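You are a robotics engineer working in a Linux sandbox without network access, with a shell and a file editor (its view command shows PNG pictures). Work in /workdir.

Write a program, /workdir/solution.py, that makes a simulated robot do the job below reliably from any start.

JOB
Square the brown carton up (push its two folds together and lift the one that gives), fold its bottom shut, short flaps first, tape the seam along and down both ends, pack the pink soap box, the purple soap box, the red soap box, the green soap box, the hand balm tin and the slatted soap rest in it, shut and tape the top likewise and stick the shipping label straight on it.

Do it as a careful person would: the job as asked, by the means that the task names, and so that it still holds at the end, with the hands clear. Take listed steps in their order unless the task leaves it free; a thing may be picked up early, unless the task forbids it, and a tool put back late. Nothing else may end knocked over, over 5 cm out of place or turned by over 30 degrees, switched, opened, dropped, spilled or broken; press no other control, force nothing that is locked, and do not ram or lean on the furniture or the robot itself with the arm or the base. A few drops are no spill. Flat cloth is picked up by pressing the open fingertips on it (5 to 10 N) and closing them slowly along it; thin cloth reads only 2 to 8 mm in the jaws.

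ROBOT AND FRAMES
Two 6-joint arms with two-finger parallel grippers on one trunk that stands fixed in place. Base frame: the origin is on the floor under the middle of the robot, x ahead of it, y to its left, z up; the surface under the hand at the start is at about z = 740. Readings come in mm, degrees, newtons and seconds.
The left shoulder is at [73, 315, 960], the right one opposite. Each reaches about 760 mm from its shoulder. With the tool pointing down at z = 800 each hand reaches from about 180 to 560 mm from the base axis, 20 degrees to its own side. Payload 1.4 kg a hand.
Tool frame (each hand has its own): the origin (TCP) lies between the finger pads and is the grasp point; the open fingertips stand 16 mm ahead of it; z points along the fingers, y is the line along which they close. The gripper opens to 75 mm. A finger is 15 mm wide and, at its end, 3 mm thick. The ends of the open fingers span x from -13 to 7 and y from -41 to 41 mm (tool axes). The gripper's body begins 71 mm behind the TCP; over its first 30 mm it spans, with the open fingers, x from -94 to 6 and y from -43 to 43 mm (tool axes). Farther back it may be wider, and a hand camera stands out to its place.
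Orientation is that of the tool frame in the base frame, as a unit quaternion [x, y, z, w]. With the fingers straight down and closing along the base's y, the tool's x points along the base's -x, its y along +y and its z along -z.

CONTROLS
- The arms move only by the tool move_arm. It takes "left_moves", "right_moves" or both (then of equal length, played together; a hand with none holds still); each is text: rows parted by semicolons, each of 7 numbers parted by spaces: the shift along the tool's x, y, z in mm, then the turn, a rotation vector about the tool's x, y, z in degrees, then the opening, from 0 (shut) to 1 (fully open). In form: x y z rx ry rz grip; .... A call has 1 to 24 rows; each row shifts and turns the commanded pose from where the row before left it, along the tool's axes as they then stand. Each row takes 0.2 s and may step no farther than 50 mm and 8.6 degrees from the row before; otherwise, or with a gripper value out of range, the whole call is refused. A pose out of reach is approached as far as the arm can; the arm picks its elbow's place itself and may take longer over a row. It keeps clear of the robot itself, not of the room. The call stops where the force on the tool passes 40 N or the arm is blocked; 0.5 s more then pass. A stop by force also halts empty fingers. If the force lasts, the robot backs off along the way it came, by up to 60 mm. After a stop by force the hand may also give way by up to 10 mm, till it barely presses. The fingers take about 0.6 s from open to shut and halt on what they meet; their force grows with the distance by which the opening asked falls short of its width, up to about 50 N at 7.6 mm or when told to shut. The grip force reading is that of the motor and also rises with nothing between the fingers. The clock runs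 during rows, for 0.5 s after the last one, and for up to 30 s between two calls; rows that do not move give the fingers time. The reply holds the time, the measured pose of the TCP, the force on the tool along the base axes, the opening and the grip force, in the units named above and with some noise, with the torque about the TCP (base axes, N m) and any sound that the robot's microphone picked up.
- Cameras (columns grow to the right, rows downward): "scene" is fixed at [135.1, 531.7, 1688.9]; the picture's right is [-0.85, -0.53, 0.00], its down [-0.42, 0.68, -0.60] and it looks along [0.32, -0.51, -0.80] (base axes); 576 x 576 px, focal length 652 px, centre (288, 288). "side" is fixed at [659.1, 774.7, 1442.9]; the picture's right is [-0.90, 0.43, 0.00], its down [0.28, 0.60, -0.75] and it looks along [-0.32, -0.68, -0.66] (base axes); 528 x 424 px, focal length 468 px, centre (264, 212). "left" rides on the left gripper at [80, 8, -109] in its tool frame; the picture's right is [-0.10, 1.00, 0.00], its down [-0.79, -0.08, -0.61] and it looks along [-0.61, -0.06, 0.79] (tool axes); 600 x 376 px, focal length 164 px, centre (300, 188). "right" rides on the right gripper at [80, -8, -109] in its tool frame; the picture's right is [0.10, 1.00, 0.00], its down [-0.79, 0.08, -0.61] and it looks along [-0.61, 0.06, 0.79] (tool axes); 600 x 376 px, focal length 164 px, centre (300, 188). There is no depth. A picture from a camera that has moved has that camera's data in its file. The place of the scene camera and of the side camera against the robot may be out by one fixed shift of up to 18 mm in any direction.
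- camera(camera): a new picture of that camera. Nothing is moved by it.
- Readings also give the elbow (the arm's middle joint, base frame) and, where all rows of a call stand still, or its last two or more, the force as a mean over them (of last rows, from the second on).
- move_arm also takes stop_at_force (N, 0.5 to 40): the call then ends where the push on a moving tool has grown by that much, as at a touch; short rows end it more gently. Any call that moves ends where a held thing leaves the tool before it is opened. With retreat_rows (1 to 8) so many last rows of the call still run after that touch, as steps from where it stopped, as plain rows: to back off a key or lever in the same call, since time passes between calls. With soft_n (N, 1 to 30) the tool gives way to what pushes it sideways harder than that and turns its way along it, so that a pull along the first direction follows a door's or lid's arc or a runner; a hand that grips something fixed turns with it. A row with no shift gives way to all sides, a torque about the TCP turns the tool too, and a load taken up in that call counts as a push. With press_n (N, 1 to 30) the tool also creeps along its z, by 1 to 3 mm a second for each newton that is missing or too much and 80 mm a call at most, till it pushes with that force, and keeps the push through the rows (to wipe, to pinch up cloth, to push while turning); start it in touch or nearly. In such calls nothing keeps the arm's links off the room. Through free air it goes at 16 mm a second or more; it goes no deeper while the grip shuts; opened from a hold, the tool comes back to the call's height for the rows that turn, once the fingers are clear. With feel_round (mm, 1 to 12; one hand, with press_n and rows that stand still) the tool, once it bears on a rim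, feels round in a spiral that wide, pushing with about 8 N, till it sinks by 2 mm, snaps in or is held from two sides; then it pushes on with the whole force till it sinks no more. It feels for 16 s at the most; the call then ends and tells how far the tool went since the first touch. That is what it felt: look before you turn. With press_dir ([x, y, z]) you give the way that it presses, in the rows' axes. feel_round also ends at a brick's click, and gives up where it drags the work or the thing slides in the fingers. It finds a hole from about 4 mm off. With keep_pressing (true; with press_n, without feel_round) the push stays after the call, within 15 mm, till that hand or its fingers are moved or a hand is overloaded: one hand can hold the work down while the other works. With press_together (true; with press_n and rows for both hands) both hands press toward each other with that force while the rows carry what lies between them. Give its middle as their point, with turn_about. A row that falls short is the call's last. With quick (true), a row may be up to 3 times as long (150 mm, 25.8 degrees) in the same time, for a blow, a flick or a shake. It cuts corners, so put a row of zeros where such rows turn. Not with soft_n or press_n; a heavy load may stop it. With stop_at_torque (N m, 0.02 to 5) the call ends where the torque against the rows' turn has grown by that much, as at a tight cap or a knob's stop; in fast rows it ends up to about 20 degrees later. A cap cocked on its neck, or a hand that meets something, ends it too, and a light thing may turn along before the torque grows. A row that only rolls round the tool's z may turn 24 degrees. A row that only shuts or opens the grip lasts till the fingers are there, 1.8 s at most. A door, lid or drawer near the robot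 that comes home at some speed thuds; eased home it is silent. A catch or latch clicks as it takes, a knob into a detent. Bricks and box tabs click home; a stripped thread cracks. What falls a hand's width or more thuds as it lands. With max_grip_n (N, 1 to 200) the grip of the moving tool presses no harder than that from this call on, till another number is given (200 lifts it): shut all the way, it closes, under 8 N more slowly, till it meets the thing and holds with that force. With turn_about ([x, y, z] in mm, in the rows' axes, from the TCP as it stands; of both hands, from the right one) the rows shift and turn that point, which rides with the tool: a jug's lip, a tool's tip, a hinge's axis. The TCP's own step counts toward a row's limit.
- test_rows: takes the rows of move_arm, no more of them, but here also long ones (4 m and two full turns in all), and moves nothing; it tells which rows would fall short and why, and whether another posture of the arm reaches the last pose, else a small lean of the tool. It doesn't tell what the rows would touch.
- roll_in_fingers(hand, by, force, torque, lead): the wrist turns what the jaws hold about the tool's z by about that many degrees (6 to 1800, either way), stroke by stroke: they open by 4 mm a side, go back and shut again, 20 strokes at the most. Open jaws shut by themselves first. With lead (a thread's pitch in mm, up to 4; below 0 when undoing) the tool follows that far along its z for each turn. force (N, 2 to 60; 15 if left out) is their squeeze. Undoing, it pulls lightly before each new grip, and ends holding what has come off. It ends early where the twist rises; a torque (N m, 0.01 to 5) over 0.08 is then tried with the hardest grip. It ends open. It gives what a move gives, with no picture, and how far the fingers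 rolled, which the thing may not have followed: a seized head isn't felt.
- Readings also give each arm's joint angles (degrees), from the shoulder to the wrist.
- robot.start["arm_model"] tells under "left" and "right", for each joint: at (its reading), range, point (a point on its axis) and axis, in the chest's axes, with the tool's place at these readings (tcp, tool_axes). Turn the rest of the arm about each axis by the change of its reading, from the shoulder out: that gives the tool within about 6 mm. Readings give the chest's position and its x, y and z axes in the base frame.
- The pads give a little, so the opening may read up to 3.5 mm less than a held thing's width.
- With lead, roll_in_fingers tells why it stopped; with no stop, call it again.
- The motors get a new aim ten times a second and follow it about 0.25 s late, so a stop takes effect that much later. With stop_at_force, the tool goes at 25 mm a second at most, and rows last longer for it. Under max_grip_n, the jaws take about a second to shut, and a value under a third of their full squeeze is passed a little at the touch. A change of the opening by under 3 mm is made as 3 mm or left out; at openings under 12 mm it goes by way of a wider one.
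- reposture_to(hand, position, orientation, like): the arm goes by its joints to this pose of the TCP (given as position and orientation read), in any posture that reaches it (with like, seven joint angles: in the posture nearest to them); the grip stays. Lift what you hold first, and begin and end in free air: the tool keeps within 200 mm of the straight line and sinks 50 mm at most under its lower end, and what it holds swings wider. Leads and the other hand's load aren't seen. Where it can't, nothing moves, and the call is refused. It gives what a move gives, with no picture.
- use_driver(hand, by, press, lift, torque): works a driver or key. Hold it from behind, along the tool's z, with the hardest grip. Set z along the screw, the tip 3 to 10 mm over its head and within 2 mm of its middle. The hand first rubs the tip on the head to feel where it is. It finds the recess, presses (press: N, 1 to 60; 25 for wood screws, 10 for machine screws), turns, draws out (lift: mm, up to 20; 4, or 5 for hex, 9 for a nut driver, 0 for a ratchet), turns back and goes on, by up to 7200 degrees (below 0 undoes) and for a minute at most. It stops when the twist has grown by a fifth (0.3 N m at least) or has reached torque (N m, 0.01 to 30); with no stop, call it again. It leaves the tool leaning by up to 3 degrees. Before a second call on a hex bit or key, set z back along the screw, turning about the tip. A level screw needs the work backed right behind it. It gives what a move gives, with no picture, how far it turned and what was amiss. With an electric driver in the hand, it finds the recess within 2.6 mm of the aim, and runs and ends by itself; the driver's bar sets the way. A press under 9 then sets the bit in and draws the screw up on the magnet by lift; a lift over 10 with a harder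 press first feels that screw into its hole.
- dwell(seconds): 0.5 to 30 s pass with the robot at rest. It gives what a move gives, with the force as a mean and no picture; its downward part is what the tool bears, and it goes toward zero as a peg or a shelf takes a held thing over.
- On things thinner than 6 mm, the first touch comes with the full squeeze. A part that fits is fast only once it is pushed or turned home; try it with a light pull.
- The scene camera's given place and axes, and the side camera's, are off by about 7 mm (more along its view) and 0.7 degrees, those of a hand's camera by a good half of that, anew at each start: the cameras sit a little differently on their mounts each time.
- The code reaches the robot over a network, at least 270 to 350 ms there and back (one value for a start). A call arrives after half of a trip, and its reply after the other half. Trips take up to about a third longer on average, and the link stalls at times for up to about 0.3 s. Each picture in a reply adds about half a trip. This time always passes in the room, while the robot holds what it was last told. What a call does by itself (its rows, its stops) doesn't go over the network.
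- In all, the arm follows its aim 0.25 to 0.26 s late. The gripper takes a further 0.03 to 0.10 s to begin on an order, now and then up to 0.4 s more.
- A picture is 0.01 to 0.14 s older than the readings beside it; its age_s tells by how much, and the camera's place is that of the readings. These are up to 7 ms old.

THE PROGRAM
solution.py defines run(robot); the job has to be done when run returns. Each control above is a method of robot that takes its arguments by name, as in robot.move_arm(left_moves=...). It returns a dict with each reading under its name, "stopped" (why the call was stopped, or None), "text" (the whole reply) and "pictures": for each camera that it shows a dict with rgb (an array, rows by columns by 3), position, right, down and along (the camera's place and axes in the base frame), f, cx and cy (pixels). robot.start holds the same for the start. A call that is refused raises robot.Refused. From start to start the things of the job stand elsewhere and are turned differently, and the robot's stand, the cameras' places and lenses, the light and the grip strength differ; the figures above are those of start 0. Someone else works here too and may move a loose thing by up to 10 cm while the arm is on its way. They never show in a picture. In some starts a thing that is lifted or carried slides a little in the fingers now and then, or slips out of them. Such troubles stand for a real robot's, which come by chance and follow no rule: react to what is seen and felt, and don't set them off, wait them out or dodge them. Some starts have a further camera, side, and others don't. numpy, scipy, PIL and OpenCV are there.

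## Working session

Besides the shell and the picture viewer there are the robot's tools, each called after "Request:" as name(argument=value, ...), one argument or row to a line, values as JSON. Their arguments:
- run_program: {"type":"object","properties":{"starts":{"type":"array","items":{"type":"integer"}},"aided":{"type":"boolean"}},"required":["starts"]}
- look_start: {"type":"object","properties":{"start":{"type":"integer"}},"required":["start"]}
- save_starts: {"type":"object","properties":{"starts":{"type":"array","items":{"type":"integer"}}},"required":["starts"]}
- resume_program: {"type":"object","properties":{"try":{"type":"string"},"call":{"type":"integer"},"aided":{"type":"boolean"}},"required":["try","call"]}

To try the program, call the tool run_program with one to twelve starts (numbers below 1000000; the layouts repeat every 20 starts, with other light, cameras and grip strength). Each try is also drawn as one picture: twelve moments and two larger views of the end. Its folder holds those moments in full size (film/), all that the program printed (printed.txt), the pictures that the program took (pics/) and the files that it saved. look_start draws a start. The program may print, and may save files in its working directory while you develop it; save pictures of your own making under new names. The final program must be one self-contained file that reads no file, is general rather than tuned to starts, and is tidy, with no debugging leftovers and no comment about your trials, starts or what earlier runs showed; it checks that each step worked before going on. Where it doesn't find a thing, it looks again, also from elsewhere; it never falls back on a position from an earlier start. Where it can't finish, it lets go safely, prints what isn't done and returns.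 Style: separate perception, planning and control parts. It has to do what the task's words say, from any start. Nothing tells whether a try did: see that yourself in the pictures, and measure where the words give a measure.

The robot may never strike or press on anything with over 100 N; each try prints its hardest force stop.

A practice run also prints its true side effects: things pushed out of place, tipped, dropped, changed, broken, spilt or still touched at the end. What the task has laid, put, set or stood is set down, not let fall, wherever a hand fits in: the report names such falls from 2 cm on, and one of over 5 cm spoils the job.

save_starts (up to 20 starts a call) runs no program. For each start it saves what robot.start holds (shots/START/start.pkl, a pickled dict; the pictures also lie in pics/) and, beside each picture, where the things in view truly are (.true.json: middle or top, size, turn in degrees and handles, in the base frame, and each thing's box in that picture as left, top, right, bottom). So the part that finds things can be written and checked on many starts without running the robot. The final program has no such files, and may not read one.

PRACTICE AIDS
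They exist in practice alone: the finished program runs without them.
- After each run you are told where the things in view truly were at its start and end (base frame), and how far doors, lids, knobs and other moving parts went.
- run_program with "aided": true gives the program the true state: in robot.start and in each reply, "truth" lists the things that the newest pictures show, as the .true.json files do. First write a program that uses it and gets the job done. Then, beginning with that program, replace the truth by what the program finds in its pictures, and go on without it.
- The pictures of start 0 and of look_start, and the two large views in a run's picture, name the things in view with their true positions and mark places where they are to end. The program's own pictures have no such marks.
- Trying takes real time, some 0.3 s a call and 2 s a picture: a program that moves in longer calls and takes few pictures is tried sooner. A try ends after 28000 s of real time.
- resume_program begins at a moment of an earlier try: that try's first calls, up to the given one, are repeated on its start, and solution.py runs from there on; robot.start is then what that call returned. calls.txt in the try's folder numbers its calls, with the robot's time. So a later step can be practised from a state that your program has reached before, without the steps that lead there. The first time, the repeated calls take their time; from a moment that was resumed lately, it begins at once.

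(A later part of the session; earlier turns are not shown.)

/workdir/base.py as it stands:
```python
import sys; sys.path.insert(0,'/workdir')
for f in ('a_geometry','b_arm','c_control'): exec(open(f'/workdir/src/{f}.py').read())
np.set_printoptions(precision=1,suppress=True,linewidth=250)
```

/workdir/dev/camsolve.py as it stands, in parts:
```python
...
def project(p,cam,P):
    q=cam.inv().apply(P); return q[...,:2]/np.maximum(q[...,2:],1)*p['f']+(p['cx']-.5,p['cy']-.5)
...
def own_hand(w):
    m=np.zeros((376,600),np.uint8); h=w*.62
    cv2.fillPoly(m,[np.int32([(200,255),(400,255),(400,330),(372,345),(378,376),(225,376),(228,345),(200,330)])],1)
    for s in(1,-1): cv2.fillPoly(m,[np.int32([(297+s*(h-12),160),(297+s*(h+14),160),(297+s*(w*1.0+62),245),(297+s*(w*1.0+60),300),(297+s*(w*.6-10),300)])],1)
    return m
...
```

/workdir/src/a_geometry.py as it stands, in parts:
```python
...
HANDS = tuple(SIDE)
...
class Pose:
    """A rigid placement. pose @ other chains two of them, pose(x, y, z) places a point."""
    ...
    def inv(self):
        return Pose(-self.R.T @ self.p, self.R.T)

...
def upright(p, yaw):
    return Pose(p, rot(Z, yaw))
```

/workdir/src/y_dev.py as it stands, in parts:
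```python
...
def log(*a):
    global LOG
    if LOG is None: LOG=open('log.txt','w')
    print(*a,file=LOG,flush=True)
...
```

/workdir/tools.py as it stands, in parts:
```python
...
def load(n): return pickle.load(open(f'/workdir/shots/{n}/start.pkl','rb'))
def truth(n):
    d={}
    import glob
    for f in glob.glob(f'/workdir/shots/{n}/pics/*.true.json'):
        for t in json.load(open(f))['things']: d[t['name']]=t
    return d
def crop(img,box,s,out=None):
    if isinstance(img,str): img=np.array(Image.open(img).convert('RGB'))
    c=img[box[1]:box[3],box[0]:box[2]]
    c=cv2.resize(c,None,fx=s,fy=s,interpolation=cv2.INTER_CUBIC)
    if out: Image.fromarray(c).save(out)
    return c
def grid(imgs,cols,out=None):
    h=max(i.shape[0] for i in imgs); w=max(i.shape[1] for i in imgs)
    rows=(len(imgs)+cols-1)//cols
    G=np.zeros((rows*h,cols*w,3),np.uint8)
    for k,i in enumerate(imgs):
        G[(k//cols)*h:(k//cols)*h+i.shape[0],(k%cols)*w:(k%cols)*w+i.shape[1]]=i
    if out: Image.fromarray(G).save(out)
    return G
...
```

```bash
cd /workdir; for r in 014 024 041 048 049 050 052 053 055 056 057; do echo "#### $r"; awk '/^def run\(/{p=1} p' runs/${r}_start3/solution.py; done
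```

```text
#### 014
def run(robot):
    b=DevArms(robot)
    C=upright((388,60,740),2); Q=C.R; W=50
    off={'left':vec(0,0,16),'right':vec(0,-W/2,16)}
    def T(h,y,z,R,F=(0,0,0)): return under_load(h,Pose(C(0,y,z)-R@off[h],R),Q@vec(*F),C(0,y,z))
    L=lambda *a:T('left',*a); Rt=lambda *a:T('right',*a)
    tip=lambda h:C.inv().apply(b.pose(h).apply(off[h]))
    lean=lambda a: Q@rot(X,a)@DOWN
    Rl,Rr=lean(-15),lean(18)
    b.move({'left':[L(120,100,Rl),L(120,15,Rl)],'right':[Rt(-282,100,Rr),Rt(-282,15,Rr)]},{'left':0,'right':W})
    b.go('left',L(120,-10,Rl),stop_at_force=4); zl=tip('left')[2]
    b.go('right',Rt(-282,-10,Rr),stop_at_force=4); zr=tip('right')[2]
    def tips(): log('   tips',[tip(h)-[0,0,z] for h,z in(('left',zl),('right',zr))],b.force('left'),b.force('right'),b.width('right'))
    b.move({'left':L(120,zl+3,Rl),'right':Rt(-282,zr+5,Rr)}); b.resync(*HANDS); b.verbose=False
    b.move({'left':L(105,zl+3,Rl),'right':Rt(-285,zr+5,Rr)}); tips()
    Rl=lean(-30); hl,hr=3,5
    b.move({'left':[L(105,zl+hl,Rl),L(101,zl+hl,Rl)],'right':[Rt(-283,zr+hr,Rr),Rt(-280,zr+hr,Rr)]}); tips()
    for F,dz in ((10,0),(20,0),(28,0),(28,15),(28,30)):
        b.move({'left':L(102-F*.25,zl+hl,Rl,[0,-F,0]),'right':Rt(-278+F*.25,zr+hr+dz,Rr,[0,F,F*dz/380])},step=8); tips(); b.see()
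    y0=-115
    for phi,F in ((20,10),(30,5),(45,3),(60,3)):
        b.move({'left':L(101-F*.25,zl+hl,Rl,[0,-F,0]),'right':Rt(y0-160*cos(phi),zr+hr+160*sin(phi)-phi/5,Rr,[0,F,0])},step=10); tips()
        b.see(f's{phi}')
    F=2
    for phi,sh in ((60,0),(70,50),(80,100),(92,100)):
        b.move({'left':L(101-sh,zl+14,Rl,[0,-F,0]),'right':Rt(y0-sh-160*cos(phi),zr+hr+160*sin(phi)-14,Rr,[0,F,0 if phi<90 else -5])},step=10); tips()
        b.see(f't{phi}')
    b.go('left',[L(101-sh+50,zl+25,Rl),L(101-sh+150,120,lean(-20))],step=20); tips(); b.see('w')
    V=lambda p,F=(0,0,0):Rt(y0-sh-160*cos(p),zr+hr+160*sin(p)-14,Rr,F)
    for p in (105,120,130,140):
        b.go('right',V(p,(0,0,-4)),step=10); tips(); b.see(f'v{p}')
    b.go('right',[V(p).shifted(vec(0,0,6)) for p in (130,120,110,100,90)]+[V(90).shifted(vec(0,0,60))],step=15); b.see('e0'); b.dwell(5); b.see('e1')
#### 024
def run(robot):
    b=DevArms(robot)
    b.move({'right':tip_pose(vec(330,-230,980),DOWN),'left':tip_pose(vec(300,300,950),DOWN)})
    C=b.carton('a') or upright((389,-54,823.5),0)
    tumble(b,C,(370,0))
#### 041
def run(robot):
    b=DevArms(robot); b.verbose=False
    C=b.carton('a'); W=stand(C) if C else upright((375,-12,740),0)
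    W1=upright((410,-20,740),70)
    yaw_turn(b,W,W1); clear(b)
    C=b.carton('b'); W=stand(C) if C else W1
    fold_long(b,W,181.5); C=b.carton('c'); W=stand(C) if C else W1
    G0=upright((403,-332,780),-5); G1=upright((360,-277,780),-85)
    take_gun(b,G0,NAT); lay_gun(b,G1,NAT); t=gun_truth(b,name='g1')
    if t: G1=upright(t['handles'][0],t['yaw'])
    b.go('right',[(G1@NAT).shifted(Z*150).turned(rot(Z,a),G1.p) for a in (0,60,120)])
    take_gun(b,G1,FLIP); gun_truth(b,name='g2')
    top=185
    up=gun_at(W,-140,top-50,10,x=-190)
    mid=G1.shifted(Z*170).toward(up,.4)
    b.go('right',[gun_aim(G,FLIP) for G in (G1.shifted(Z*170),mid,up)],step=30)
    b.go('left',hold_both(W,top+90),68)
    b.go('left',[hold_both(W,top+50),hold_both(W,top+25,10),hold_both(W,top,18)],step=10); b.carton('h')
    b.go('left',hold_both(W,top,24),35); b.grip('left',35)
    b.go('right',[gun_aim(G,FLIP) for G in (gun_at(W,-155,top-55,5,x=-130),gun_at(W,-155,top-55,0))],step=30); C=b.carton('g3'); log('read',roller(b,W),gun_true(b,stand(C) if C else W))
#### 048
def run(robot):
    b=DevArms(robot); b.verbose=False
    W=upright((417.4,-35,740),70.1); W1=upright((400,0,740),75)
    quarter(b,W,125,113.4,0,W1,F=8)
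#### 049
def run(robot):
    b=DevArms(robot); b.verbose=False; restore(b,48)
    W=upright((380.9,16.6,740),77)@Pose((0,16,0)); W1=upright((400,0,740),75)
    quarter(b,W,113.4,70,0,W1,F=8); clear(b)
    C=b.carton('a'); W=stand(C) if C else W1
    W=upright(W.p,W.yaw%180)
    yaw_turn(b,W,upright((375,10,740),-3),top=184.5); clear(b); b.carton('b'); 
    b.go('left',tip_pose(vec(400,280,960),rot(Y,-20)@DOWN),75); b.picture('left','l1'); b.picture('scene','s1')
    for k,t in b.all.items():
        if 'carton' not in k: log(k,t)
#### 050
def run(robot):
    b=DevArms(robot); b.verbose=False
    W=upright((394.6,8.6,740),79); A=upright((375,10,740),-32)
    yaw_turn(b,W,A,184.5); clear(b); C=b.carton('a'); W=stand(C) if C else A
    if not b.all:
        import json,glob
        for f in glob.glob('/workdir/shots/3/pics/*.true.json'): b.all.update({t['name']:t for t in json.load(open(f))['things']})
    floor={1:7.5,-1:7.5}
    for i,(name,depth) in enumerate(GOODS):
        k=(-1,1)[i%2]; floor[k]=pack_one(b,W,name,depth,k,floor[k])
    clear(b); b.carton('z')
#### 052
def run(robot):
    b=DevArms(robot); b.verbose=False
    W=upright((375.7,-2.5,740),-30.6)
    b.all.update({'pink soap box': {'centre': [342.0, 325.0, 766.0], 'size': [54.0, 82.0, 31.0], 'yaw': -79.0, 'tilt': 0}, 'purple soap box': {'centre': [355.0, 236.0, 766.0], 'size': [54.0, 82.0, 31.0], 'yaw': -81.0, 'tilt': 0}, 'red soap box': {'centre': [454.0, 340.0, 766.0], 'size': [54.0, 82.0, 31.0], 'yaw': -83.0, 'tilt': 0}, 'green soap box': {'centre': [467.0, 251.0, 766.0], 'size': [54.0, 82.0, 31.0], 'yaw': -85.0, 'tilt': 0}, 'hand balm tin': {'centre': [553.0, 356.0, 763.0], 'size': [49.0, 49.0, 24.0], 'yaw': -82.0, 'tilt': 0}, 'slatted soap rest': {'centre': [581.0, 267.0, 760.0], 'size': [90.0, 52.0, 19.0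], 'yaw': 8.0, 'tilt': 0}, 'shipping label': {'centre': [521.0, -464.0, 826.0], 'size': [76.0, 114.0, 0.0], 'yaw': -95.0, 'tilt': 0}, 'order board': {'centre': [460.0, 296.0, 745.0], 'size': [170.0, 330.0, 11.0], 'yaw': -82.0, 'tilt': 0}})
    b.go('right',tip_pose(vec(300,-380,1000),rot(Y,-15)@DOWN))
    floor={1:7.5,-1:7.5}
    for i,(name,depth) in enumerate(GOODS):
        k=(-1,1)[i%2]; floor[k]=pack_one(b,W,name,depth,k,floor[k])
    clear(b); b.carton('z')
#### 053
def run(robot):
    b=DevArms(robot); b.verbose=False
    W=upright((375.7,-2.5,740),-30.6); hz=100.5; boxes=[carton_box(W,185)]
    def R(h,a,ahead=None):
        if h=='left': return W.R@rot(Y,-(ahead or np.interp(a,(30,90),(25,15))))@rot(Z,90)@rot(Y,np.interp(a,(20,70),(30,41)))@DOWN
        return W.R@rot(Z,90)@rot(Y,-np.interp(a,(25,90),(20,50)))@DOWN
    T=lambda h,a,**k:flap_touch(W,SIDE[h],111.7,hz,a,R(h,a),r=66 if h=='left' else 62,**k)
    for h in HANDS: travel(b,h,T(h,0,gap=40).shifted(Z*15),boxes,20 if h=='left' else 30)
    b.move({h:T(h,0,gap=18) for h in HANDS})
    lead=press_pair(b,T,(15,27,40,55,72,90),W.R[:,0],lambda h:flap_angle(W,h,111.7,hz,b.pose(h)))
    b.picture('side','d0')
    def bar(y,z,x=-15,F=5):
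        Rb=R('left',90,12); return under_load('left',Pose(W(x,y,z)-Rb@vec(-13,0,16),Rb),(-F*Z,W(x,0,z)))
    b.move({'right':T('right',93,x=40).shifted(lead['right']),'left':bar(30,107,F=4)},step=15); b.carton('b0')
    b.go('left',[bar(-20,109,F=3),bar(-45,109,F=3),bar(-45,104)],step=15); b.carton('b1'); b.picture('side','d1')
    P=b.aim['right']
    b.go('right',[P.shifted(W.R@vec(0,-25,30)),P.shifted(W.R@vec(0,-70,100))],step=25); b.carton('b2'); log('bar',W.inv().apply(b.pose('left')(-13,0,16)),b.force('left'))
    Q=lambda a,**k:twist_pose(W,104.5,1,-1,a,40,**k)
    b.go('right',[Q(0).shifted(W.R@vec(0,-45,45)),Q(0)],45,step=25); b.picture('right','r0'); b.grip('right',0,max_grip_n=200)
    for a in (15,30,45):
        b.go('right',Q(a),turn=5); b.carton(f't{a}'); log(W.R.T@b.force('right'),b.width('right'),rotvec(b.pose('right').R@b.aim['right'].R.T))
    b.picture('side','d2')
    b.go('left',[bar(-45,125,F=0),bar(-20,200,x=-30,F=0)],step=25); b.carton('u')
    for a in (55,65):
        b.go('right',Q(a),turn=5); b.carton(f't{a}'); log(W.R.T@b.force('right'),b.width('right'),rotvec(b.pose('right').R@b.aim['right'].R.T))
    b.dwell(5); b.go('right',Q(35)); b.grip('right',25); b.go('right',b.aim['right']@Pose((0,0,-70))); b.carton('v'); b.picture('side','d3')
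#### 055
def run(robot):
    b=DevArms(robot); b.verbose=False; restore(b,53,15); b.opening={'left':0,'right':30}
    W=upright((375.7,-2.5,740),-30.6); hz=100.5
    def bar(y,z,lean,x=-15,F=3,F2=0):
        Rb=W.R@rot(Y,-12)@rot(Z,90)@rot(Y,lean)@DOWN; return under_load('left',Pose(W(x,y,z)-Rb@vec(-13,0,16),Rb),(-F*Z,W(x,y,z)),(-F2*Z,W(x,y+106,z)))
    def st(n):
        b.carton(n); log('   bar',W.inv().apply(b.pose('left')(-13,0,16)),W.R.T@b.force('left'),'R',W.R.T@b.force('right'),b.width('right'),rotvec(b.pose('right').R@b.aim['right'].R.T))
    b.move({'right':b.aim['right'].shifted(W.R@vec(25,0,0)),'left':bar(45,106,28,x=-5,F=4)},step=15); st('b0')
    b.go('left',[bar(20,110,28,F=0),bar(-50,112,30,F=0),bar(-50,104,32)],step=15); st('b1')
    b.go('left',bar(-50,102,38,F=4,F2=4),turn=4); st('b1b')
    P=b.aim['right']
    b.go('right',[P.shifted(W.R@vec(0,-25,30)),P.shifted(W.R@vec(0,-70,100))],step=25); st('b2')
    Q=lambda a,**k:twist_pose(W,104.5,1,-1,a,40,**k)
    b.go('right',[Q(0).shifted(W.R@vec(0,-45,45)),Q(0)],45,step=25); b.picture('right','r0'); b.grip('right',0,max_grip_n=200)
    for a in (15,30,45):
        b.go('right',Q(a),turn=5); st(f't{a}')
    b.go('left',[bar(-50,125,35,F=0),bar(-20,200,30,x=-30,F=0)],step=25); st('u')
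    for a in (55,60):
        b.go('right',Q(a),turn=5); st(f't{a}')
    b.dwell(5); b.go('right',Q(35)); b.grip('right',25); b.go('right',b.aim['right']@Pose((0,0,-70))); b.carton('v')
#### 056
def run(robot):
    b=DevArms(robot); b.verbose=False
    W=upright((380.2,-1,740),-28.7); hz=104.5; B=upright((415,-25,740),70); boxes=[carton_box(W,185)]
    def st(n):
        b.carton(n); log('   L',b.force('left'),b.width('left'),rotvec(b.pose('left').R@b.aim['left'].R.T))
    b.go('right',b.aim['right'].shifted(vec(-20,-60,60))); travel(b,'right',tip_pose(vec(330,-280,1000),rot(Y,-15)@DOWN),boxes)
    Q=lambda V,a=0:twist_pose(V,hz,-1,1,a,30,y=35)
    travel(b,'left',Q(W).shifted(Z*55),boxes,45); b.go('left',Q(W),step=25); b.grip('left',0,max_grip_n=200); st('p')
    b.go('left',[Q(W.toward(B,t)).shifted(Z*2) for t in np.linspace(0,1,9)[1:]]+[Q(B)],step=20,turn=5); st('y')
    for a in (10,20,30,40,55):
        b.go('left',Q(B,a),turn=5); st(f't{a}')
    b.dwell(3); b.go('left',Q(B,30)); b.grip('left',20); b.go('left',b.aim['left']@Pose((0,0,-70))); st('v')
#### 057
def run(robot):
    b=DevArms(robot); b.verbose=False
    W=upright((426.9,-26.6,740),65.4); hz=104.5; V=W@upright((0,0,0),-90); boxes=[carton_box(W,185)]
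    R=lambda h,a:V.R@rot(Y,-(h=='left')*np.interp(a,(20,80),(20,10)))@rot(X,-SIDE[h]*np.interp(a,(30,65),(29,45)))@rot(Z,-SIDE[h]*90)@DOWN
    T=lambda h,a,**k:flap_touch(V,SIDE[h],81.7,hz,a,R(h,a),r=64,**k)
    for h in HANDS: travel(b,h,T(h,15,gap=40).shifted(Z*15),boxes,50)
    b.move({h:T(h,15,gap=10) for h in HANDS})
    press_pair(b,T,(25,35,45,57,70,83,94),V.R[:,0],lambda h:flap_angle(V,h,81.7,hz,b.pose(h)),first=15)
    b.dwell(8); log(b.force('left'),b.force('right'))
    b.move({h:[T(h,a) for a in (75,55,40)]+[T(h,30,gap=35)] for h in HANDS},step=25); C=b.carton('c'); W=stand(C) if C else W
    G1=upright((353,-284,780),-85); top=108; boxes=[carton_box(W,165)]
    b.go('left',b.aim['left'].shifted(vec(-20,50,60)))
    travel(b,'right',(G1@FLIP).shifted(Z*90),boxes,65); b.go('right',G1@FLIP,step=20); b.grip('right',0)
    b.go('right',[gun_aim(G1.shifted(Z*z),FLIP) for z in (0,30,110)],step=25)
    up=gun_at(W,-140,top-20,10,x=-190); mid=G1.shifted(Z*170).toward(up,.4)
    b.go('right',[gun_aim(G,FLIP) for G in (G1.shifted(Z*170),mid,up)],step=30)
    b.go('left',hold_both(W,top+90),68)
    b.go('left',[hold_both(W,top+50),hold_both(W,top+25,10),hold_both(W,top,18)],step=10); b.carton('h')
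    b.go('left',hold_both(W,top,24),35); b.grip('left',35)
    b.go('right',[gun_aim(G,FLIP) for G in (gun_at(W,-155,top-55,5,x=-130),gun_at(W,-155,top-48,0))],step=30); C=b.carton('g3'); log('read',roller(b,W),gun_true(b,stand(C) if C else W))
```

```bash
cd /workdir; for r in 059 060 061; do echo "#### $r"; awk '/^def run\(/{p=1} p' runs/${r}_start3/solution.py; done; echo; cat old/tumble1.py; python3 - <<E
import tools,json
T=tools.truth(3)
for k,v in T.items(): print(k,{a:b for a,b in v.items() if a not in('name','box')})
E
```

```text
#### 059
def run(robot):
    b=DevArms(robot); b.verbose=False; restore(b,57); b.opening={'left':35,'right':0}
    W=upright((426.9,-26.5,740),65.4); top=108
    def GA(y,z,lam,fy=0,fz=0,x=0):
        G=gun_at(W,y,z+7,lam,x); return gun_aim(G,FLIP,(W.R@vec(0,fy,fz),G.apply(ROLLER)))
    def st(n,*more):
        b.picture('scene',n); log(f'[{b.n}]',n,'read',roller(b,W),'F',W.R.T@b.force('right'),gun_true(b,W)[:32])
        for c in more: b.picture(c,n+c[0])
    b.go('right',GA(-150,top-42,0),step=8); b.go('right',GA(-127.5,top-42,0),step=8); st('t1')
    b.go('right',GA(-127.5,top-42,0,6.5),step=8); st('t2')
    for d in (38,33,28,23): b.go('right',GA(-127.5,top-d,0,6,2),step=8); log(d,roller(b,W))
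    b.go('right',[GA(-127.5,top-15,0,5,2),GA(-127.5,top-3,0,2.5,2)],step=8); st('t3')
    b.go('right',[GA(-126,top+8,0,1.2,2),GA(-120,top+18,0,1,2)],step=8)
    b.go('right',[GA(-112,top+16,0,1,0),GA(-105,top+14,0,1.5,-5)],step=8)
    b.go('right',GA(-30,top+14,3,1.5,-8),step=10)
    b.go('left',[hold_both(W,top),hold_both(W,top+30)],step=15)
    b.go('left',[hold_side(W,top+30,y=30)],0); b.go('left',[hold_side(W,top,y=30),hold_side(W,top,22,y=30)],step=10)
    b.go('right',GA(100,top+14,42,1.5,-8),step=12); st('t8')
    b.go('right',[GA(125,top+14,42,1.5,-5)],step=8); st('t9')
    b.go('right',[GA(140,top+10,42,1,-3)],step=8); st('ta')
    b.go('right',[GA(143,top-10,44,0,-2)],step=8); st('tb')
    b.go('right',GA(140,top-20,45,-4,-2),step=8); st('tc')
    for d in (30,38,44,50): b.go('right',GA(140,top-d,46,-5,-2),step=8); st(f'd{d}')
    b.go('right',GA(138,top-46,34,-4),step=8,turn=4); st('tf')
    b.go('right',[GA(175,top-45,25),GA(170,top+10,10,x=-190)]); st('tg')
    b.go('left',[hold_side(W,top,y=30),hold_side(W,top+60,y=30,),hold_side(W,top+60,y=30).shifted(vec(-80,120,40))]); b.picture('left','l0')
    G1=upright((354,-282,780),-85)
    up=gun_at(W,0,top+20,0,x=-230); mid=G1.shifted(Z*170).toward(up,.4)
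    b.go('right',[gun_aim(G,FLIP) for G in (up,mid,G1.shifted(Z*170))],step=30)
    lay_gun(b,G1,FLIP); t=gun_truth(b,name='g1')
    G=upright(t['handles'][0],t['yaw']) if t else G1
    take=(G@NAT).shifted(Z*110); log(joints_for('right',take),joints_for('right',b.aim['right']))
    b.go('right',tip_pose(vec(330,-260,1000),rot(Y,-15)@DOWN)); C=b.carton('a',more=('side',))
    travel(b,'right',take,[carton_box(W,110)],65); b.picture('right','n0'); b.go('right',G@NAT,step=20); b.grip('right',0)
    G0=upright((403,-332,780),-5)
    b.go('right',[gun_aim(G.shifted(Z*z),NAT) for z in (0,30,110)],step=25)
    b.go('right',[gun_aim(G.toward(G0,t).shifted(Z*110),NAT) for t in (.33,.66,1)],step=25)
    lay_gun(b,G0,NAT); gun_truth(b,name='g0'); b.picture('right','n1')
    b.go('right',tip_pose(vec(380,-440,950),rot(Y,-30)@DOWN)); b.picture('right','n2'); b.picture('scene','n3'); log(b.all.get('shipping label'),b.all.get('label feeder'))
#### 060
def run(robot):
    b=DevArms(robot); b.verbose=False; b.opening={'left':0,'right':65}
    W=upright((426.9,-26.5,740),65.4); top=108
    L=upright((521,-464,826),-5); boxes=[carton_box(W,110),(upright((508,-322,780),-4),(310,125,60)),(upright((540,-466,788),-5),(140,120,80))]
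    def st(n,*more):
        b.picture('scene',n); t=b.truth.get('shipping label',{}); log(f'[{b.n}]',n,'tip',b.tip('right'),'F',b.force('right'),b.width('right'),[t.get(k) for k in('centre','size','yaw','tilt','foot_top_z')])
        for c in more: b.picture(c,n+c[0])
    travel(b,'right',pinch(L,25,d=-25),boxes,36); st('a','right')
    b.go('right',pinch(L,25),step=10); st('b','right')
    b.grip('right',0); st('c','right')
    b.go('right',pinch(L.shifted(Z*10),25,d=10),step=5); st('d','right')
    b.go('right',pinch(L.shifted(Z*30),25,d=-20),step=10); st('e','right')
    b.go('right',pinch(L.shifted(Z*90),25,d=-40),step=20); st('f','right')
    M=W@upright((0,0,top),-20)
    travel(b,'right',pinch(M.shifted(Z*90),25),boxes,0,held=np.array([(0,0,40,40),(0,0,80,40)])); st('g','right','side')
    for z in (50,35,20,10,5): b.go('right',pinch(M.shifted(Z*z),25),step=8); st(f'z{z}','right')
#### 061
def run(robot):
    b=DevArms(robot); b.verbose=False; restore(b,60); b.opening={'left':0,'right':0}
    W=upright((429.5,-23.5,740),65.9); top=108
    M=upright((436,-39,848),46); boxes=[carton_box(W,110)]
    def st(n,*more):
        b.picture('scene',n); t=b.truth.get('shipping label',{}); log(f'[{b.n}]',n,'F',b.force('left'),b.force('right'),b.width('right'),[t.get(k) for k in('centre','yaw','tilt','foot_top_z')])
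        for c in more: b.picture(c,n+c[0])
    def P(u,z,F=0,v=0):
        R=rot(Z,-60)@rot(Y,-25)@DOWN; p=M(u,v,z)
        return under_load('left',Pose(p-R@vec(7,0,16),R),(-F*Z,p))
    travel(b,'left',P(35,50),boxes,0); b.go('left',[P(35,0),P(35,0,8)],step=10); st('a','right')
    b.grip('right',14); st('b','right')
    A=b.aim['right']
    b.go('right',A.shifted(M.R@vec(-15,0,3)),step=5); st('c','right')
    b.go('right',A.shifted(M.R@vec(-40,0,10)),step=5); st('d','right')
    b.go('right',A.shifted(M.R@vec(-90,0,50)),step=20); st('e','right')
    b.go('left',[P(35,0),P(35,30)],step=15); st('f','left','right')
    b.go('left',[P(0,30),P(0,0),P(0,0,8),P(0,0),P(0,20),P(-40,20),P(-40,0),P(-40,0,8),P(-40,0),P(-40,60)],step=15); st('g','left','right')

def tumble(b,C,goal,far=131):
    h='right'; Q=rot(Z,wrap(heading(C.R[:,1])-90)); py=-15; p0=28
    R0=rot(Y,p0)@rot(Z,38)@rot(X,-90)@TOOL_AT_ZERO
    tip0=C.p+Q@vec(-131+38,py,70)
    P0=tip_pose(tip0,Q@R0)
    back=-Q@X*55
    b.go(h,[P0.shifted(back+Z*60),P0.shifted(back)],60); b.go(h,P0,step=15); b.picture(h,'h0')
    b.grip(h,0); b.carton('t0')
    def way(t,z):
        x=tip0[0]+(goal[0]+82-tip0[0])*t
        return tip_pose(vec(x,tip0[1]+(goal[1]+py-tip0[1])*t,z),rot(Y,(90-p0)*t)@R0)
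    z1=740+far+131-38
    for i,(t,z) in enumerate(((.2,tip0[2]+50),(.5,z1+30),(1,z1+75))):
        P=way(t,z)
        if t==1: P=P.shifted(-X*70)
        b.go(h,P,step=20); b.carton(f't{i+1}')
    for i,(dx,dz) in enumerate(((-70,60),(-50,50),(-25,30),(0,3))):
        b.go(h,way(1,z1+dz).shifted(X*dx),step=15); b.carton(f'u{i}')
    b.grip(h,40); b.carton('u4')
    b.go(h,b.aim[h].shifted(vec(0,-40,50))); return b.carton('u5')
def run(robot):
    b=DevArms(robot)
    b.move({'right':tip_pose(vec(330,-230,980),DOWN),'left':tip_pose(vec(300,300,950),DOWN)})
    C=b.carton('a') or upright((389,-54,823.5),0)
    tumble(b,C,(370,0))
pink soap box {'centre': [342.0, 325.0, 766.0], 'size': [54.0, 82.0, 31.0], 'yaw': -79.0, 'tilt': 0, 'foot_top_z': [751.0, 782.0]}
brown carton inside {'top': [344.0, 58.0, 823.0], 'size': [208.0, 148.0], 'yaw': -88.0}
purple soap box {'centre': [355.0, 236.0, 766.0], 'size': [54.0, 82.0, 31.0], 'yaw': -81.0, 'tilt': 0, 'foot_top_z': [751.0, 782.0]}
red soap box {'centre': [454.0, 340.0, 766.0], 'size': [54.0, 82.0, 31.0], 'yaw': -83.0, 'tilt': 0, 'foot_top_z': [751.0, 782.0]}
green soap box {'centre': [467.0, 251.0, 766.0], 'size': [54.0, 82.0, 31.0], 'yaw': -85.0, 'tilt': 0, 'foot_top_z': [751.0, 782.0]}
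hand balm tin {'centre': [553.0, 356.0, 763.0], 'size': [49.0, 49.0, 24.0], 'yaw': -82.0, 'tilt': 0, 'foot_top_z': [751.0, 775.0]}
slatted soap rest {'centre': [581.0, 267.0, 760.0], 'size': [90.0, 52.0, 19.0], 'yaw': 8.0, 'tilt': 0, 'foot_top_z': [751.0, 770.0]}
shipping label {'centre': [521.0, -464.0, 826.0], 'size': [76.0, 114.0, 0.0], 'yaw': -95.0, 'tilt': 0, 'foot_top_z': [825.0, 827.0]}
brown carton back bottom flap {'centre': [302.0, -103.0, 751.0], 'handles': [[271.0, -140.0, 751.0]], 'moves': 'turns', 'axis': [0.03, -1.0, 0.0], 'pivot': [343.0, -102.0, 751.0], 'now': 0.0, 'shut_open': [90.0, 0.0]}
brown carton back wall {'centre': [394.0, -100.0, 751.0], 'moves': 'turns', 'axis': [-1.0, -0.03, 0.0], 'pivot': [397.0, -210.0, 749.0], 'now': 178.0, 'shut_open': [90.0, 0.0]}
brown carton front bottom flap {'centre': [297.0, 57.0, 742.0], 'handles': [[264.0, 92.0, 742.0]], 'moves': 'turns', 'axis': [-0.03, 1.0, 0.0], 'pivot': [338.0, 58.0, 742.0], 'now': 0.0, 'shut_open': [90.0, 0.0]}
brown carton left bottom flap {'centre': [300.0, 87.0, 748.0], 'handles': [[269.0, 60.0, 749.0]], 'moves': 'turns', 'axis': [0.03, -1.0, 0.03], 'pivot': [341.0, 88.0, 748.0], 'now': 0.0, 'shut_open': [90.0, 0.0]}
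brown carton right wall {'centre': [395.0, -130.0, 745.0], 'moves': 'turns', 'axis': [-1.0, -0.03, 0.0], 'pivot': [392.0, -50.0, 743.0], 'now': 2.0, 'shut_open': [90.0, 0.0]}
order board {'centre': [460.0, 296.0, 745.0], 'size': [170.0, 330.0, 11.0], 'yaw': -82.0, 'tilt': 0, 'foot_top_z': [740.0, 751.0]}
brown carton left wall {'centre': [388.0, 90.0, 748.0], 'moves': 'turns', 'axis': [-1.0, -0.03, 0.0], 'pivot': [390.0, 10.0, 749.0], 'now': 2.0, 'shut_open': [90.0, 0.0]}
brown carton back top flap {'centre': [485.0, -97.0, 751.0], 'handles': [[517.0, -96.0, 751.0]], 'moves': 'turns', 'axis': [-0.03, 1.0, 0.0], 'pivot': [444.0, -98.0, 751.0], 'now': 0.0, 'shut_open': [90.0, 0.0]}
```

View /workdir/start0/pics/000_scene.png

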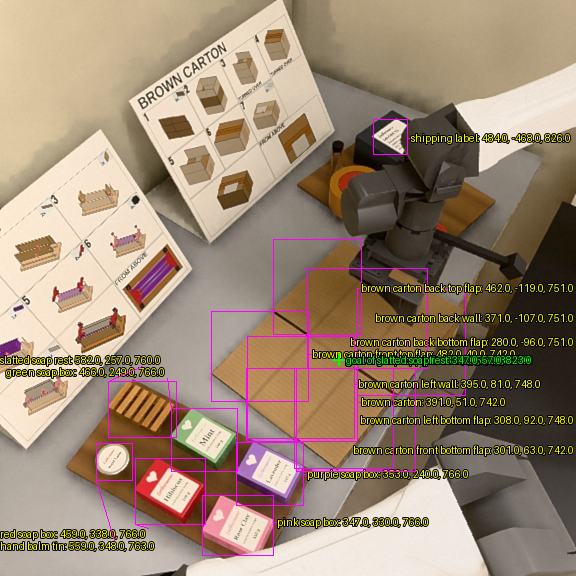

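```bash
cd /workdir
python3 - <<E
from tools import *
s=load(3); p=s['pictures']['left']; print({k:v for k,v in p.items() if k!='rgb'}); print(s['left_orientation'],s['left_position']); print([k for k in s])
ims=[load(n)['pictures'][h]['rgb'] for n,h in ((0,'right'),(1,'left'),(2,'right'),(4,'left'),(5,'right'),(6,'left'),(7,'right'),(9,'left'),(11,'right'),(12,'left'),(14,'right'),(16,'left'))]
grid(ims,3,'tmp/a.png')
for n in range(20):
    s=load(n); print(n,s['left_position'],s['right_position'],list(s['pictures']))
E
```

```text
{'position': array([ 221.6,  261.4, 1077.3]), 'right': array([0.0974, 0.9952, 0.0068]), 'down': array([ 0.785 , -0.0809,  0.6142]), 'along': array([ 0.6118, -0.0544, -0.7892]), 'f': 164.0, 'cx': 300.0, 'cy': 188.0, 'age_s': 0.109}
[0.001, 1.0, 0.003, 0.002] [303.6, 254.3, 967.4]
['stopped', 'text', 'time_s', 'left_position', 'left_orientation', 'left_ft_force', 'left_torque', 'left_gripper_width', 'left_gripper_force', 'left_joint angles', 'left_elbow', 'right_position', 'right_orientation', 'right_ft_force', 'right_torque', 'right_gripper_width', 'right_gripper_force', 'right_joint angles', 'right_elbow', 'chest position', 'chest axes', 'pictures', 'arm_model']
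0 [204.4, 514.8, 967.4] [271.4, -30.3, 967.8] ['scene', 'right', 'left', 'side']
1 [322.7, 227.0, 967.4] [269.4, -42.8, 1000.4] ['scene', 'right', 'left', 'side']
2 [275.3, 282.3, 1004.0] [271.8, -23.2, 967.9] ['scene', 'right', 'left', 'side']
3 [303.6, 254.3, 967.4] [269.4, -46.3, 967.7] ['scene', 'right', 'left', 'side']
4 [312.1, 447.1, 999.1] [271.7, 54.9, 967.4] ['scene', 'right', 'left', 'side']
5 [274.5, 370.2, 1009.3] [273.3, -2.9, 967.6] ['scene', 'right', 'left', 'side']
6 [247.3, 307.9, 967.3] [272.9, -1.6, 967.8] ['scene', 'right', 'left', 'side']
7 [316.9, 302.4, 1029.0] [271.5, -30.8, 967.8] ['scene', 'right', 'left', 'side']
8 [231.8, 495.3, 968.1] [271.2, -39.6, 967.7] ['scene', 'right', 'left', 'side']
9 [288.3, 270.9, 1018.7] [270.7, -35.5, 967.3] ['scene', 'right', 'left', 'side']
10 [323.3, 228.1, 967.3] [272.0, -29.1, 968.1] ['scene', 'right', 'left', 'side']
11 [184.3, 526.9, 966.7] [273.0, 16.2, 968.0] ['scene', 'right', 'left', 'side']
12 [189.8, 524.2, 968.1] [273.4, -1.7, 968.0] ['scene', 'right', 'left', 'side']
13 [274.3, 282.3, 967.7] [272.9, -23.2, 991.9] ['scene', 'right', 'left', 'side']
14 [309.6, 342.3, 967.6] [273.1, -0.5, 968.1] ['scene', 'right', 'left', 'side']
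15 [193.3, 521.5, 967.0] [273.3, -2.3, 967.9] ['scene', 'right', 'left', 'side']
16 [317.8, 233.9, 967.8] [269.0, -44.2, 967.9] ['scene', 'right', 'left', 'side']
17 [290.4, 326.3, 965.9] [273.3, 3.9, 968.2] ['scene', 'right', 'left', 'side']
18 [206.7, 514.9, 967.2] [273.1, -3.4, 968.1] ['scene', 'right', 'left', 'side']
19 [214.5, 508.3, 967.5] [265.6, -66.8, 967.5] ['scene', 'right', 'left', 'side']
```

View /workdir/tmp/a.png

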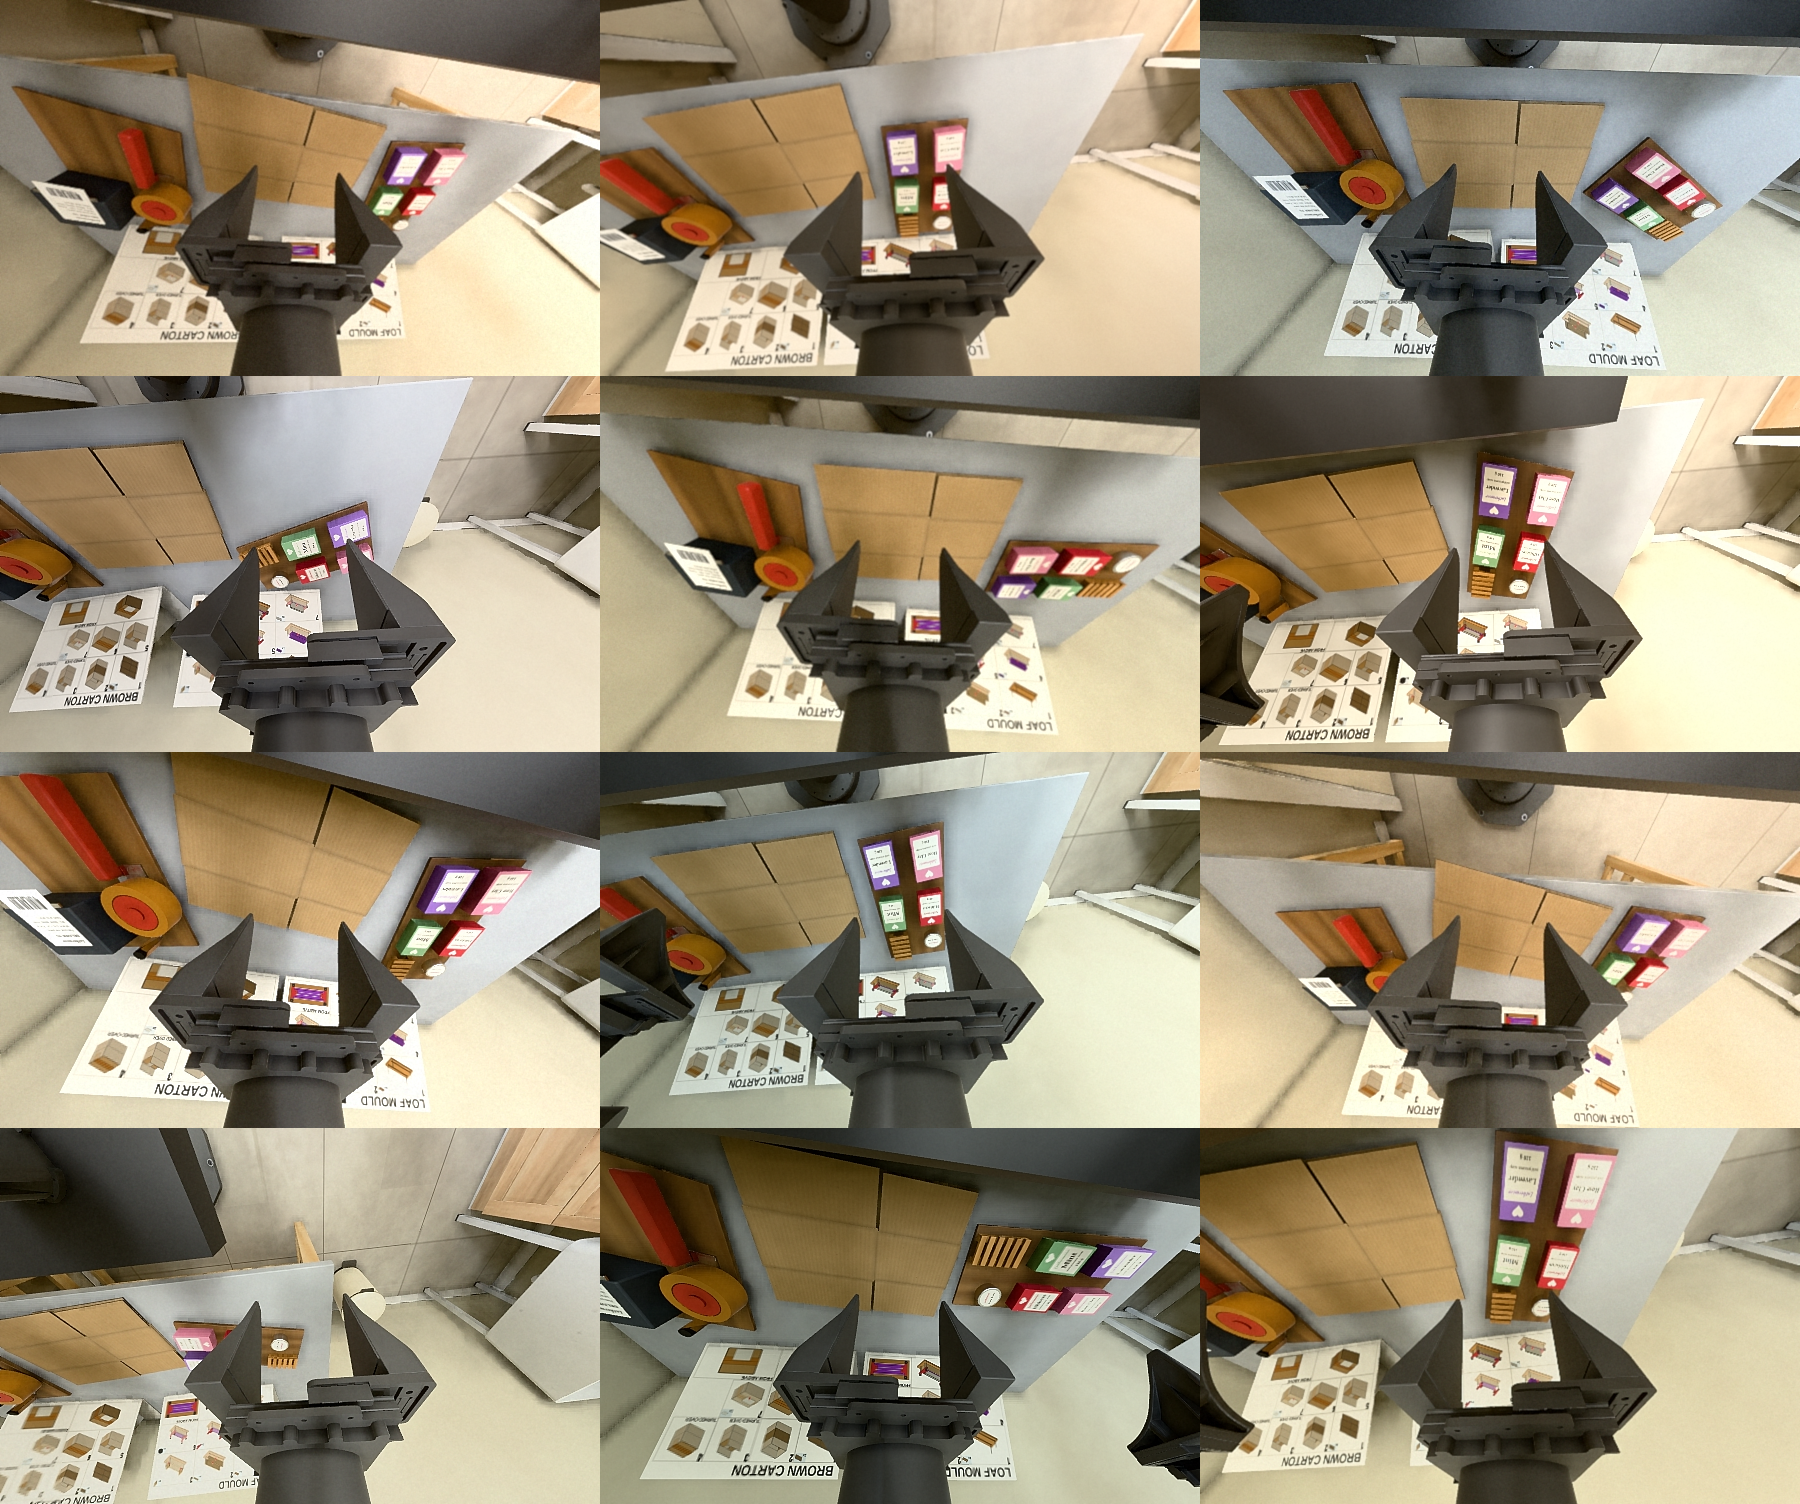

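```bash
cd /workdir; python3 - <<E
exec(open('base.py').read())
from tools import *
np.set_printoptions(precision=3)
for n in range(20):
    s=load(n); o=[]
    for h in HANDS:
        p=s['pictures'][h]; T=Pose(s[h+'_position'],Rotation.from_quat(s[h+'_orientation']).as_matrix())
        C=Pose(p['position'],np.c_[p['right'],p['down'],p['along']]); M=T.inv()@C
        o+=[p['f'],p['rgb'].shape[:2],M.p.round(1),M.R[:,2].round(2)]
    print(n,*o)
E
```

```text
0 164.0 (376, 600) [  79.     8.8 -109.8] [-0.61 -0.06  0.79] 164.0 (376, 600) [  80.4   -6.1 -108.8] [-0.61  0.06  0.79]
1 164.0 (376, 600) [  79.3    9.3 -110.2] [-0.61 -0.06  0.79] 164.0 (376, 600) [  81.3   -6.5 -109. ] [-0.61  0.06  0.79]
2 164.0 (376, 600) [  81.2    8.9 -109.6] [-0.61 -0.06  0.79] 164.0 (376, 600) [  81.    -8.3 -108.8] [-0.61  0.06  0.79]
3 164.0 (376, 600) [  81.6    7.6 -110.2] [-0.61 -0.06  0.79] 164.0 (376, 600) [  80.5   -9.1 -109.2] [-0.61  0.06  0.79]
4 164.0 (376, 600) [  82.3    8.3 -109.9] [-0.61 -0.06  0.79] 164.0 (376, 600) [  80.9   -9.7 -109. ] [-0.61  0.06  0.79]
5 164.0 (376, 600) [  79.2    8.6 -109.5] [-0.61 -0.06  0.79] 164.0 (376, 600) [  80.    -6.5 -109.3] [-0.61  0.06  0.79]
6 164.0 (376, 600) [  80.3    6.4 -110. ] [-0.61 -0.06  0.79] 164.0 (376, 600) [  78.6   -8.4 -109.1] [-0.61  0.06  0.79]
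7 164.0 (376, 600) [  82.     7.4 -109.7] [-0.61 -0.06  0.79] 164.0 (376, 600) [  80.    -9.5 -108.9] [-0.61  0.06  0.79]
8 164.0 (376, 600) [  80.3    5.8 -110. ] [-0.61 -0.06  0.79] 164.0 (376, 600) [  78.5   -8.6 -108.9] [-0.61  0.06  0.79]
9 164.0 (376, 600) [  81.6    6.6 -109. ] [-0.61 -0.06  0.79] 164.0 (376, 600) [  79.    -8.6 -109.3] [-0.61  0.06  0.79]
10 164.0 (376, 600) [  78.5    8.9 -110.2] [-0.61 -0.06  0.79] 164.0 (376, 600) [  80.4   -6.5 -108.5] [-0.61  0.06  0.79]
11 164.0 (376, 600) [  81.3    9.3 -110.1] [-0.61 -0.06  0.79] 164.0 (376, 600) [  82.    -8.8 -109.1] [-0.61  0.06  0.79]
12 164.0 (376, 600) [  79.2    8.8 -109.4] [-0.61 -0.06  0.79] 164.0 (376, 600) [  80.5   -6.5 -109. ] [-0.61  0.06  0.79]
13 164.0 (376, 600) [  78.6    7.7 -110. ] [-0.61 -0.06  0.79] 164.0 (376, 600) [  79.5   -6.2 -108.9] [-0.61  0.06  0.79]
14 164.0 (376, 600) [  79.5    9.3 -109.7] [-0.61 -0.06  0.79] 164.0 (376, 600) [  80.9   -6.9 -108.9] [-0.61  0.06  0.79]
15 164.0 (376, 600) [  80.7    9.2 -109.6] [-0.61 -0.06  0.79] 164.0 (376, 600) [  81.4   -7.6 -109.1] [-0.61  0.06  0.79]
16 164.0 (376, 600) [  81.5    7.1 -109.8] [-0.61 -0.06  0.79] 164.0 (376, 600) [  80.    -9.5 -109. ] [-0.61  0.06  0.79]
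17 164.0 (376, 600) [  81.3    8.7 -109.8] [-0.61 -0.06  0.79] 164.0 (376, 600) [  80.6   -8.8 -108.9] [-0.61  0.06  0.79]
18 164.0 (376, 600) [  81.2    7.7 -109.9] [-0.61 -0.06  0.79] 164.0 (376, 600) [  80.9   -9.  -108.9] [-0.61  0.06  0.79]
19 164.0 (376, 600) [  80.3    9.4 -110.1] [-0.61 -0.06  0.79] 164.0 (376, 600) [  81.9   -7.5 -109.1] [-0.61  0.06  0.79]
```

```bash
cd /workdir; cat > dev/col.py <<'E'
exec(open('/workdir/dev/camsolve.py').read().split("if __name__")[0])
D=pickle.load(open('tmp/cams.pkl','rb')); np.set_printoptions(precision=2)
import collections
for s in (3,0,13,8):
  for h in HANDS:
    acc=collections.defaultdict(list); T={}
    for f in glob.glob(f'runs/062_start{s}/[lr][0-9]*.pkl'): T.update({t['name']:t for t in pickle.load(open(f,'rb'))['truth']})
    for d in D:
        if (d['start'],d['hand'])!=(s,h) or d['good']<.5: continue
        p=pickle.load(open(f"runs/062_start{s}/{d['name']}.pkl",'rb'))['pictures'][h]; cam=Pose(*d['cam']); m=cv2.dilate(own_hand(75),np.ones((25,25)))
        F=lambda n:upright(T[n]['centre'],T[n]['yaw'])
        pts={'carton':F('brown carton')(-80,0,10),'table':F('brown carton')(-80,-150,0),'board':F('order board')(0,0,6),'tin':F('hand balm tin')(14,0,12)}
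        for c in('pink','purple','red','green'): pts[c]=F(c+' soap box')(24,0,15.5)
        pts['white']=F('pink soap box')(12,0,15.5)
        if 'red tape gun' in T: G=upright(T['red tape gun']['handles'][0],T['red tape gun']['yaw']); pts['handle']=G(0,0,12); pts['roll']=G(125,68,20)
        for k,P in pts.items():
            u=project(p,cam,P).round().astype(int)
            if 20<u[0]<580 and 20<u[1]<350 and not m[u[1],u[0]]: acc[k].append(p['rgb'][u[1],u[0]])
    o={k:np.log(np.array(v,float)+8) for k,v in acc.items()}; ch=lambda l:np.median(np.c_[l[:,0]-l[:,1],l[:,2]-l[:,1],l.mean(1)],0)
    t=ch(o['table']); print(s,h[0],'table',t,*[f"{k}{ch(v)-t}" for k,v in o.items() if k!='table'])
E
python3 dev/col.py; python3 - <<E
from tools import *
ims=[crop(load(n)['pictures'][h]['rgb'],(160,140,460,376),2) for n,h in ((0,'right'),(4,'left'),(7,'right'))]
grid(ims,3,'tmp/a.png')
E
```

```text
3 l table [ 0.07 -0.17  4.97] board[ 0.26 -0.45 -0.89] purple[0.06 0.27 0.22] red[ 0.53  0.12 -0.02] green[-0.16 -0.07  0.17] carton[ 0.14 -0.25 -0.07] tin[-0.03  0.07  0.5 ] pink[0.22 0.17 0.33] white[-0.03  0.07  0.49] handle[ 1.07 -0.24 -0.59] roll[ 0.33 -0.87 -0.38]
3 r table [ 0.03 -0.13  5.36] handle[ 1.11 -0.32 -0.89] roll[ 0.35 -1.05 -0.7 ] pink[0.12 0.14 0.12] purple[0.06 0.24 0.15] tin[-0.03  0.09  0.2 ] carton[ 0.14 -0.23 -0.13] board[-0.03  0.1   0.2 ] red[0.23 0.1  0.03] green[-0.11 -0.03  0.13] white[-0.03  0.11  0.21]
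0 l table [ 0.04 -0.04  5.14] board[ 0.36 -0.72 -1.1 ] purple[ 0.16  0.25 -0.03] red[ 0.58  0.01 -0.22] green[-0.09 -0.19 -0.  ] carton[ 0.2  -0.37 -0.22] tin[ 0.01 -0.03  0.27] pink[0.23 0.07 0.12] white[-0.   -0.01  0.29] handle[ 1.14 -0.45 -0.82] roll[ 0.37 -1.08 -0.6 ]
0 r table [ 0.06 -0.05  5.19] pink[0.13 0.03 0.18] white[-0.   -0.02  0.29] handle[ 1.17 -0.55 -1.03] roll[ 0.39 -1.37 -0.88] tin[ 0.01 -0.05  0.22] carton[ 0.19 -0.35 -0.17] board[-0.   -0.06  0.22] purple[0.08 0.14 0.17] red[ 0.23 -0.03  0.12] green[-0.07 -0.12  0.2 ]
13 l table [-0.01 -0.05  5.22] carton[ 0.2  -0.37 -0.2 ] board[ 0.32 -0.61 -1.03] purple[ 0.18  0.28 -0.04] green[-0.14 -0.22  0.01] tin[ 0.01 -0.02  0.31] pink[0.28 0.08 0.08] red[ 0.57  0.02 -0.21] white[ 0.02 -0.02  0.28] handle[ 1.04 -0.32 -0.78] roll[ 0.38 -1.04 -0.52]
13 r table [ 0.   -0.09  5.24] handle[ 1.11 -0.47 -0.96] roll[ 0.41 -1.27 -0.81] pink[0.16 0.04 0.14] white[ 0.03 -0.01  0.2 ] tin[ 0.03 -0.03  0.18] carton[ 0.2  -0.34 -0.18] board[ 0.02 -0.07  0.16] purple[0.08 0.12 0.16] red[ 0.19 -0.    0.1 ] green[-0.04 -0.08  0.16]
8 l table [-0.02 -0.07  5.26] board[ 0.31 -0.57 -1.25] purple[0.13 0.33 0.01] red[ 0.61  0.09 -0.28] green[-0.16 -0.12 -0.02] carton[ 0.18 -0.27 -0.12] tin[0.01 0.03 0.28] pink[0.27 0.13 0.05] white[0.01 0.01 0.29] handle[ 0.96 -0.12 -0.59] roll[ 0.37 -0.85 -0.43]
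8 r table [ 0.02 -0.07  5.36] roll[ 0.37 -1.06 -0.72] purple[0.06 0.2  0.09] handle[ 1.12 -0.39 -1.06] tin[-0.01  0.02  0.15] carton[ 0.16 -0.26 -0.19] board[-0.02  0.01  0.13] pink[0.08 0.07 0.13] red[0.15 0.04 0.08] green[-0.12 -0.06  0.09] white[-0.01  0.03  0.16]
```

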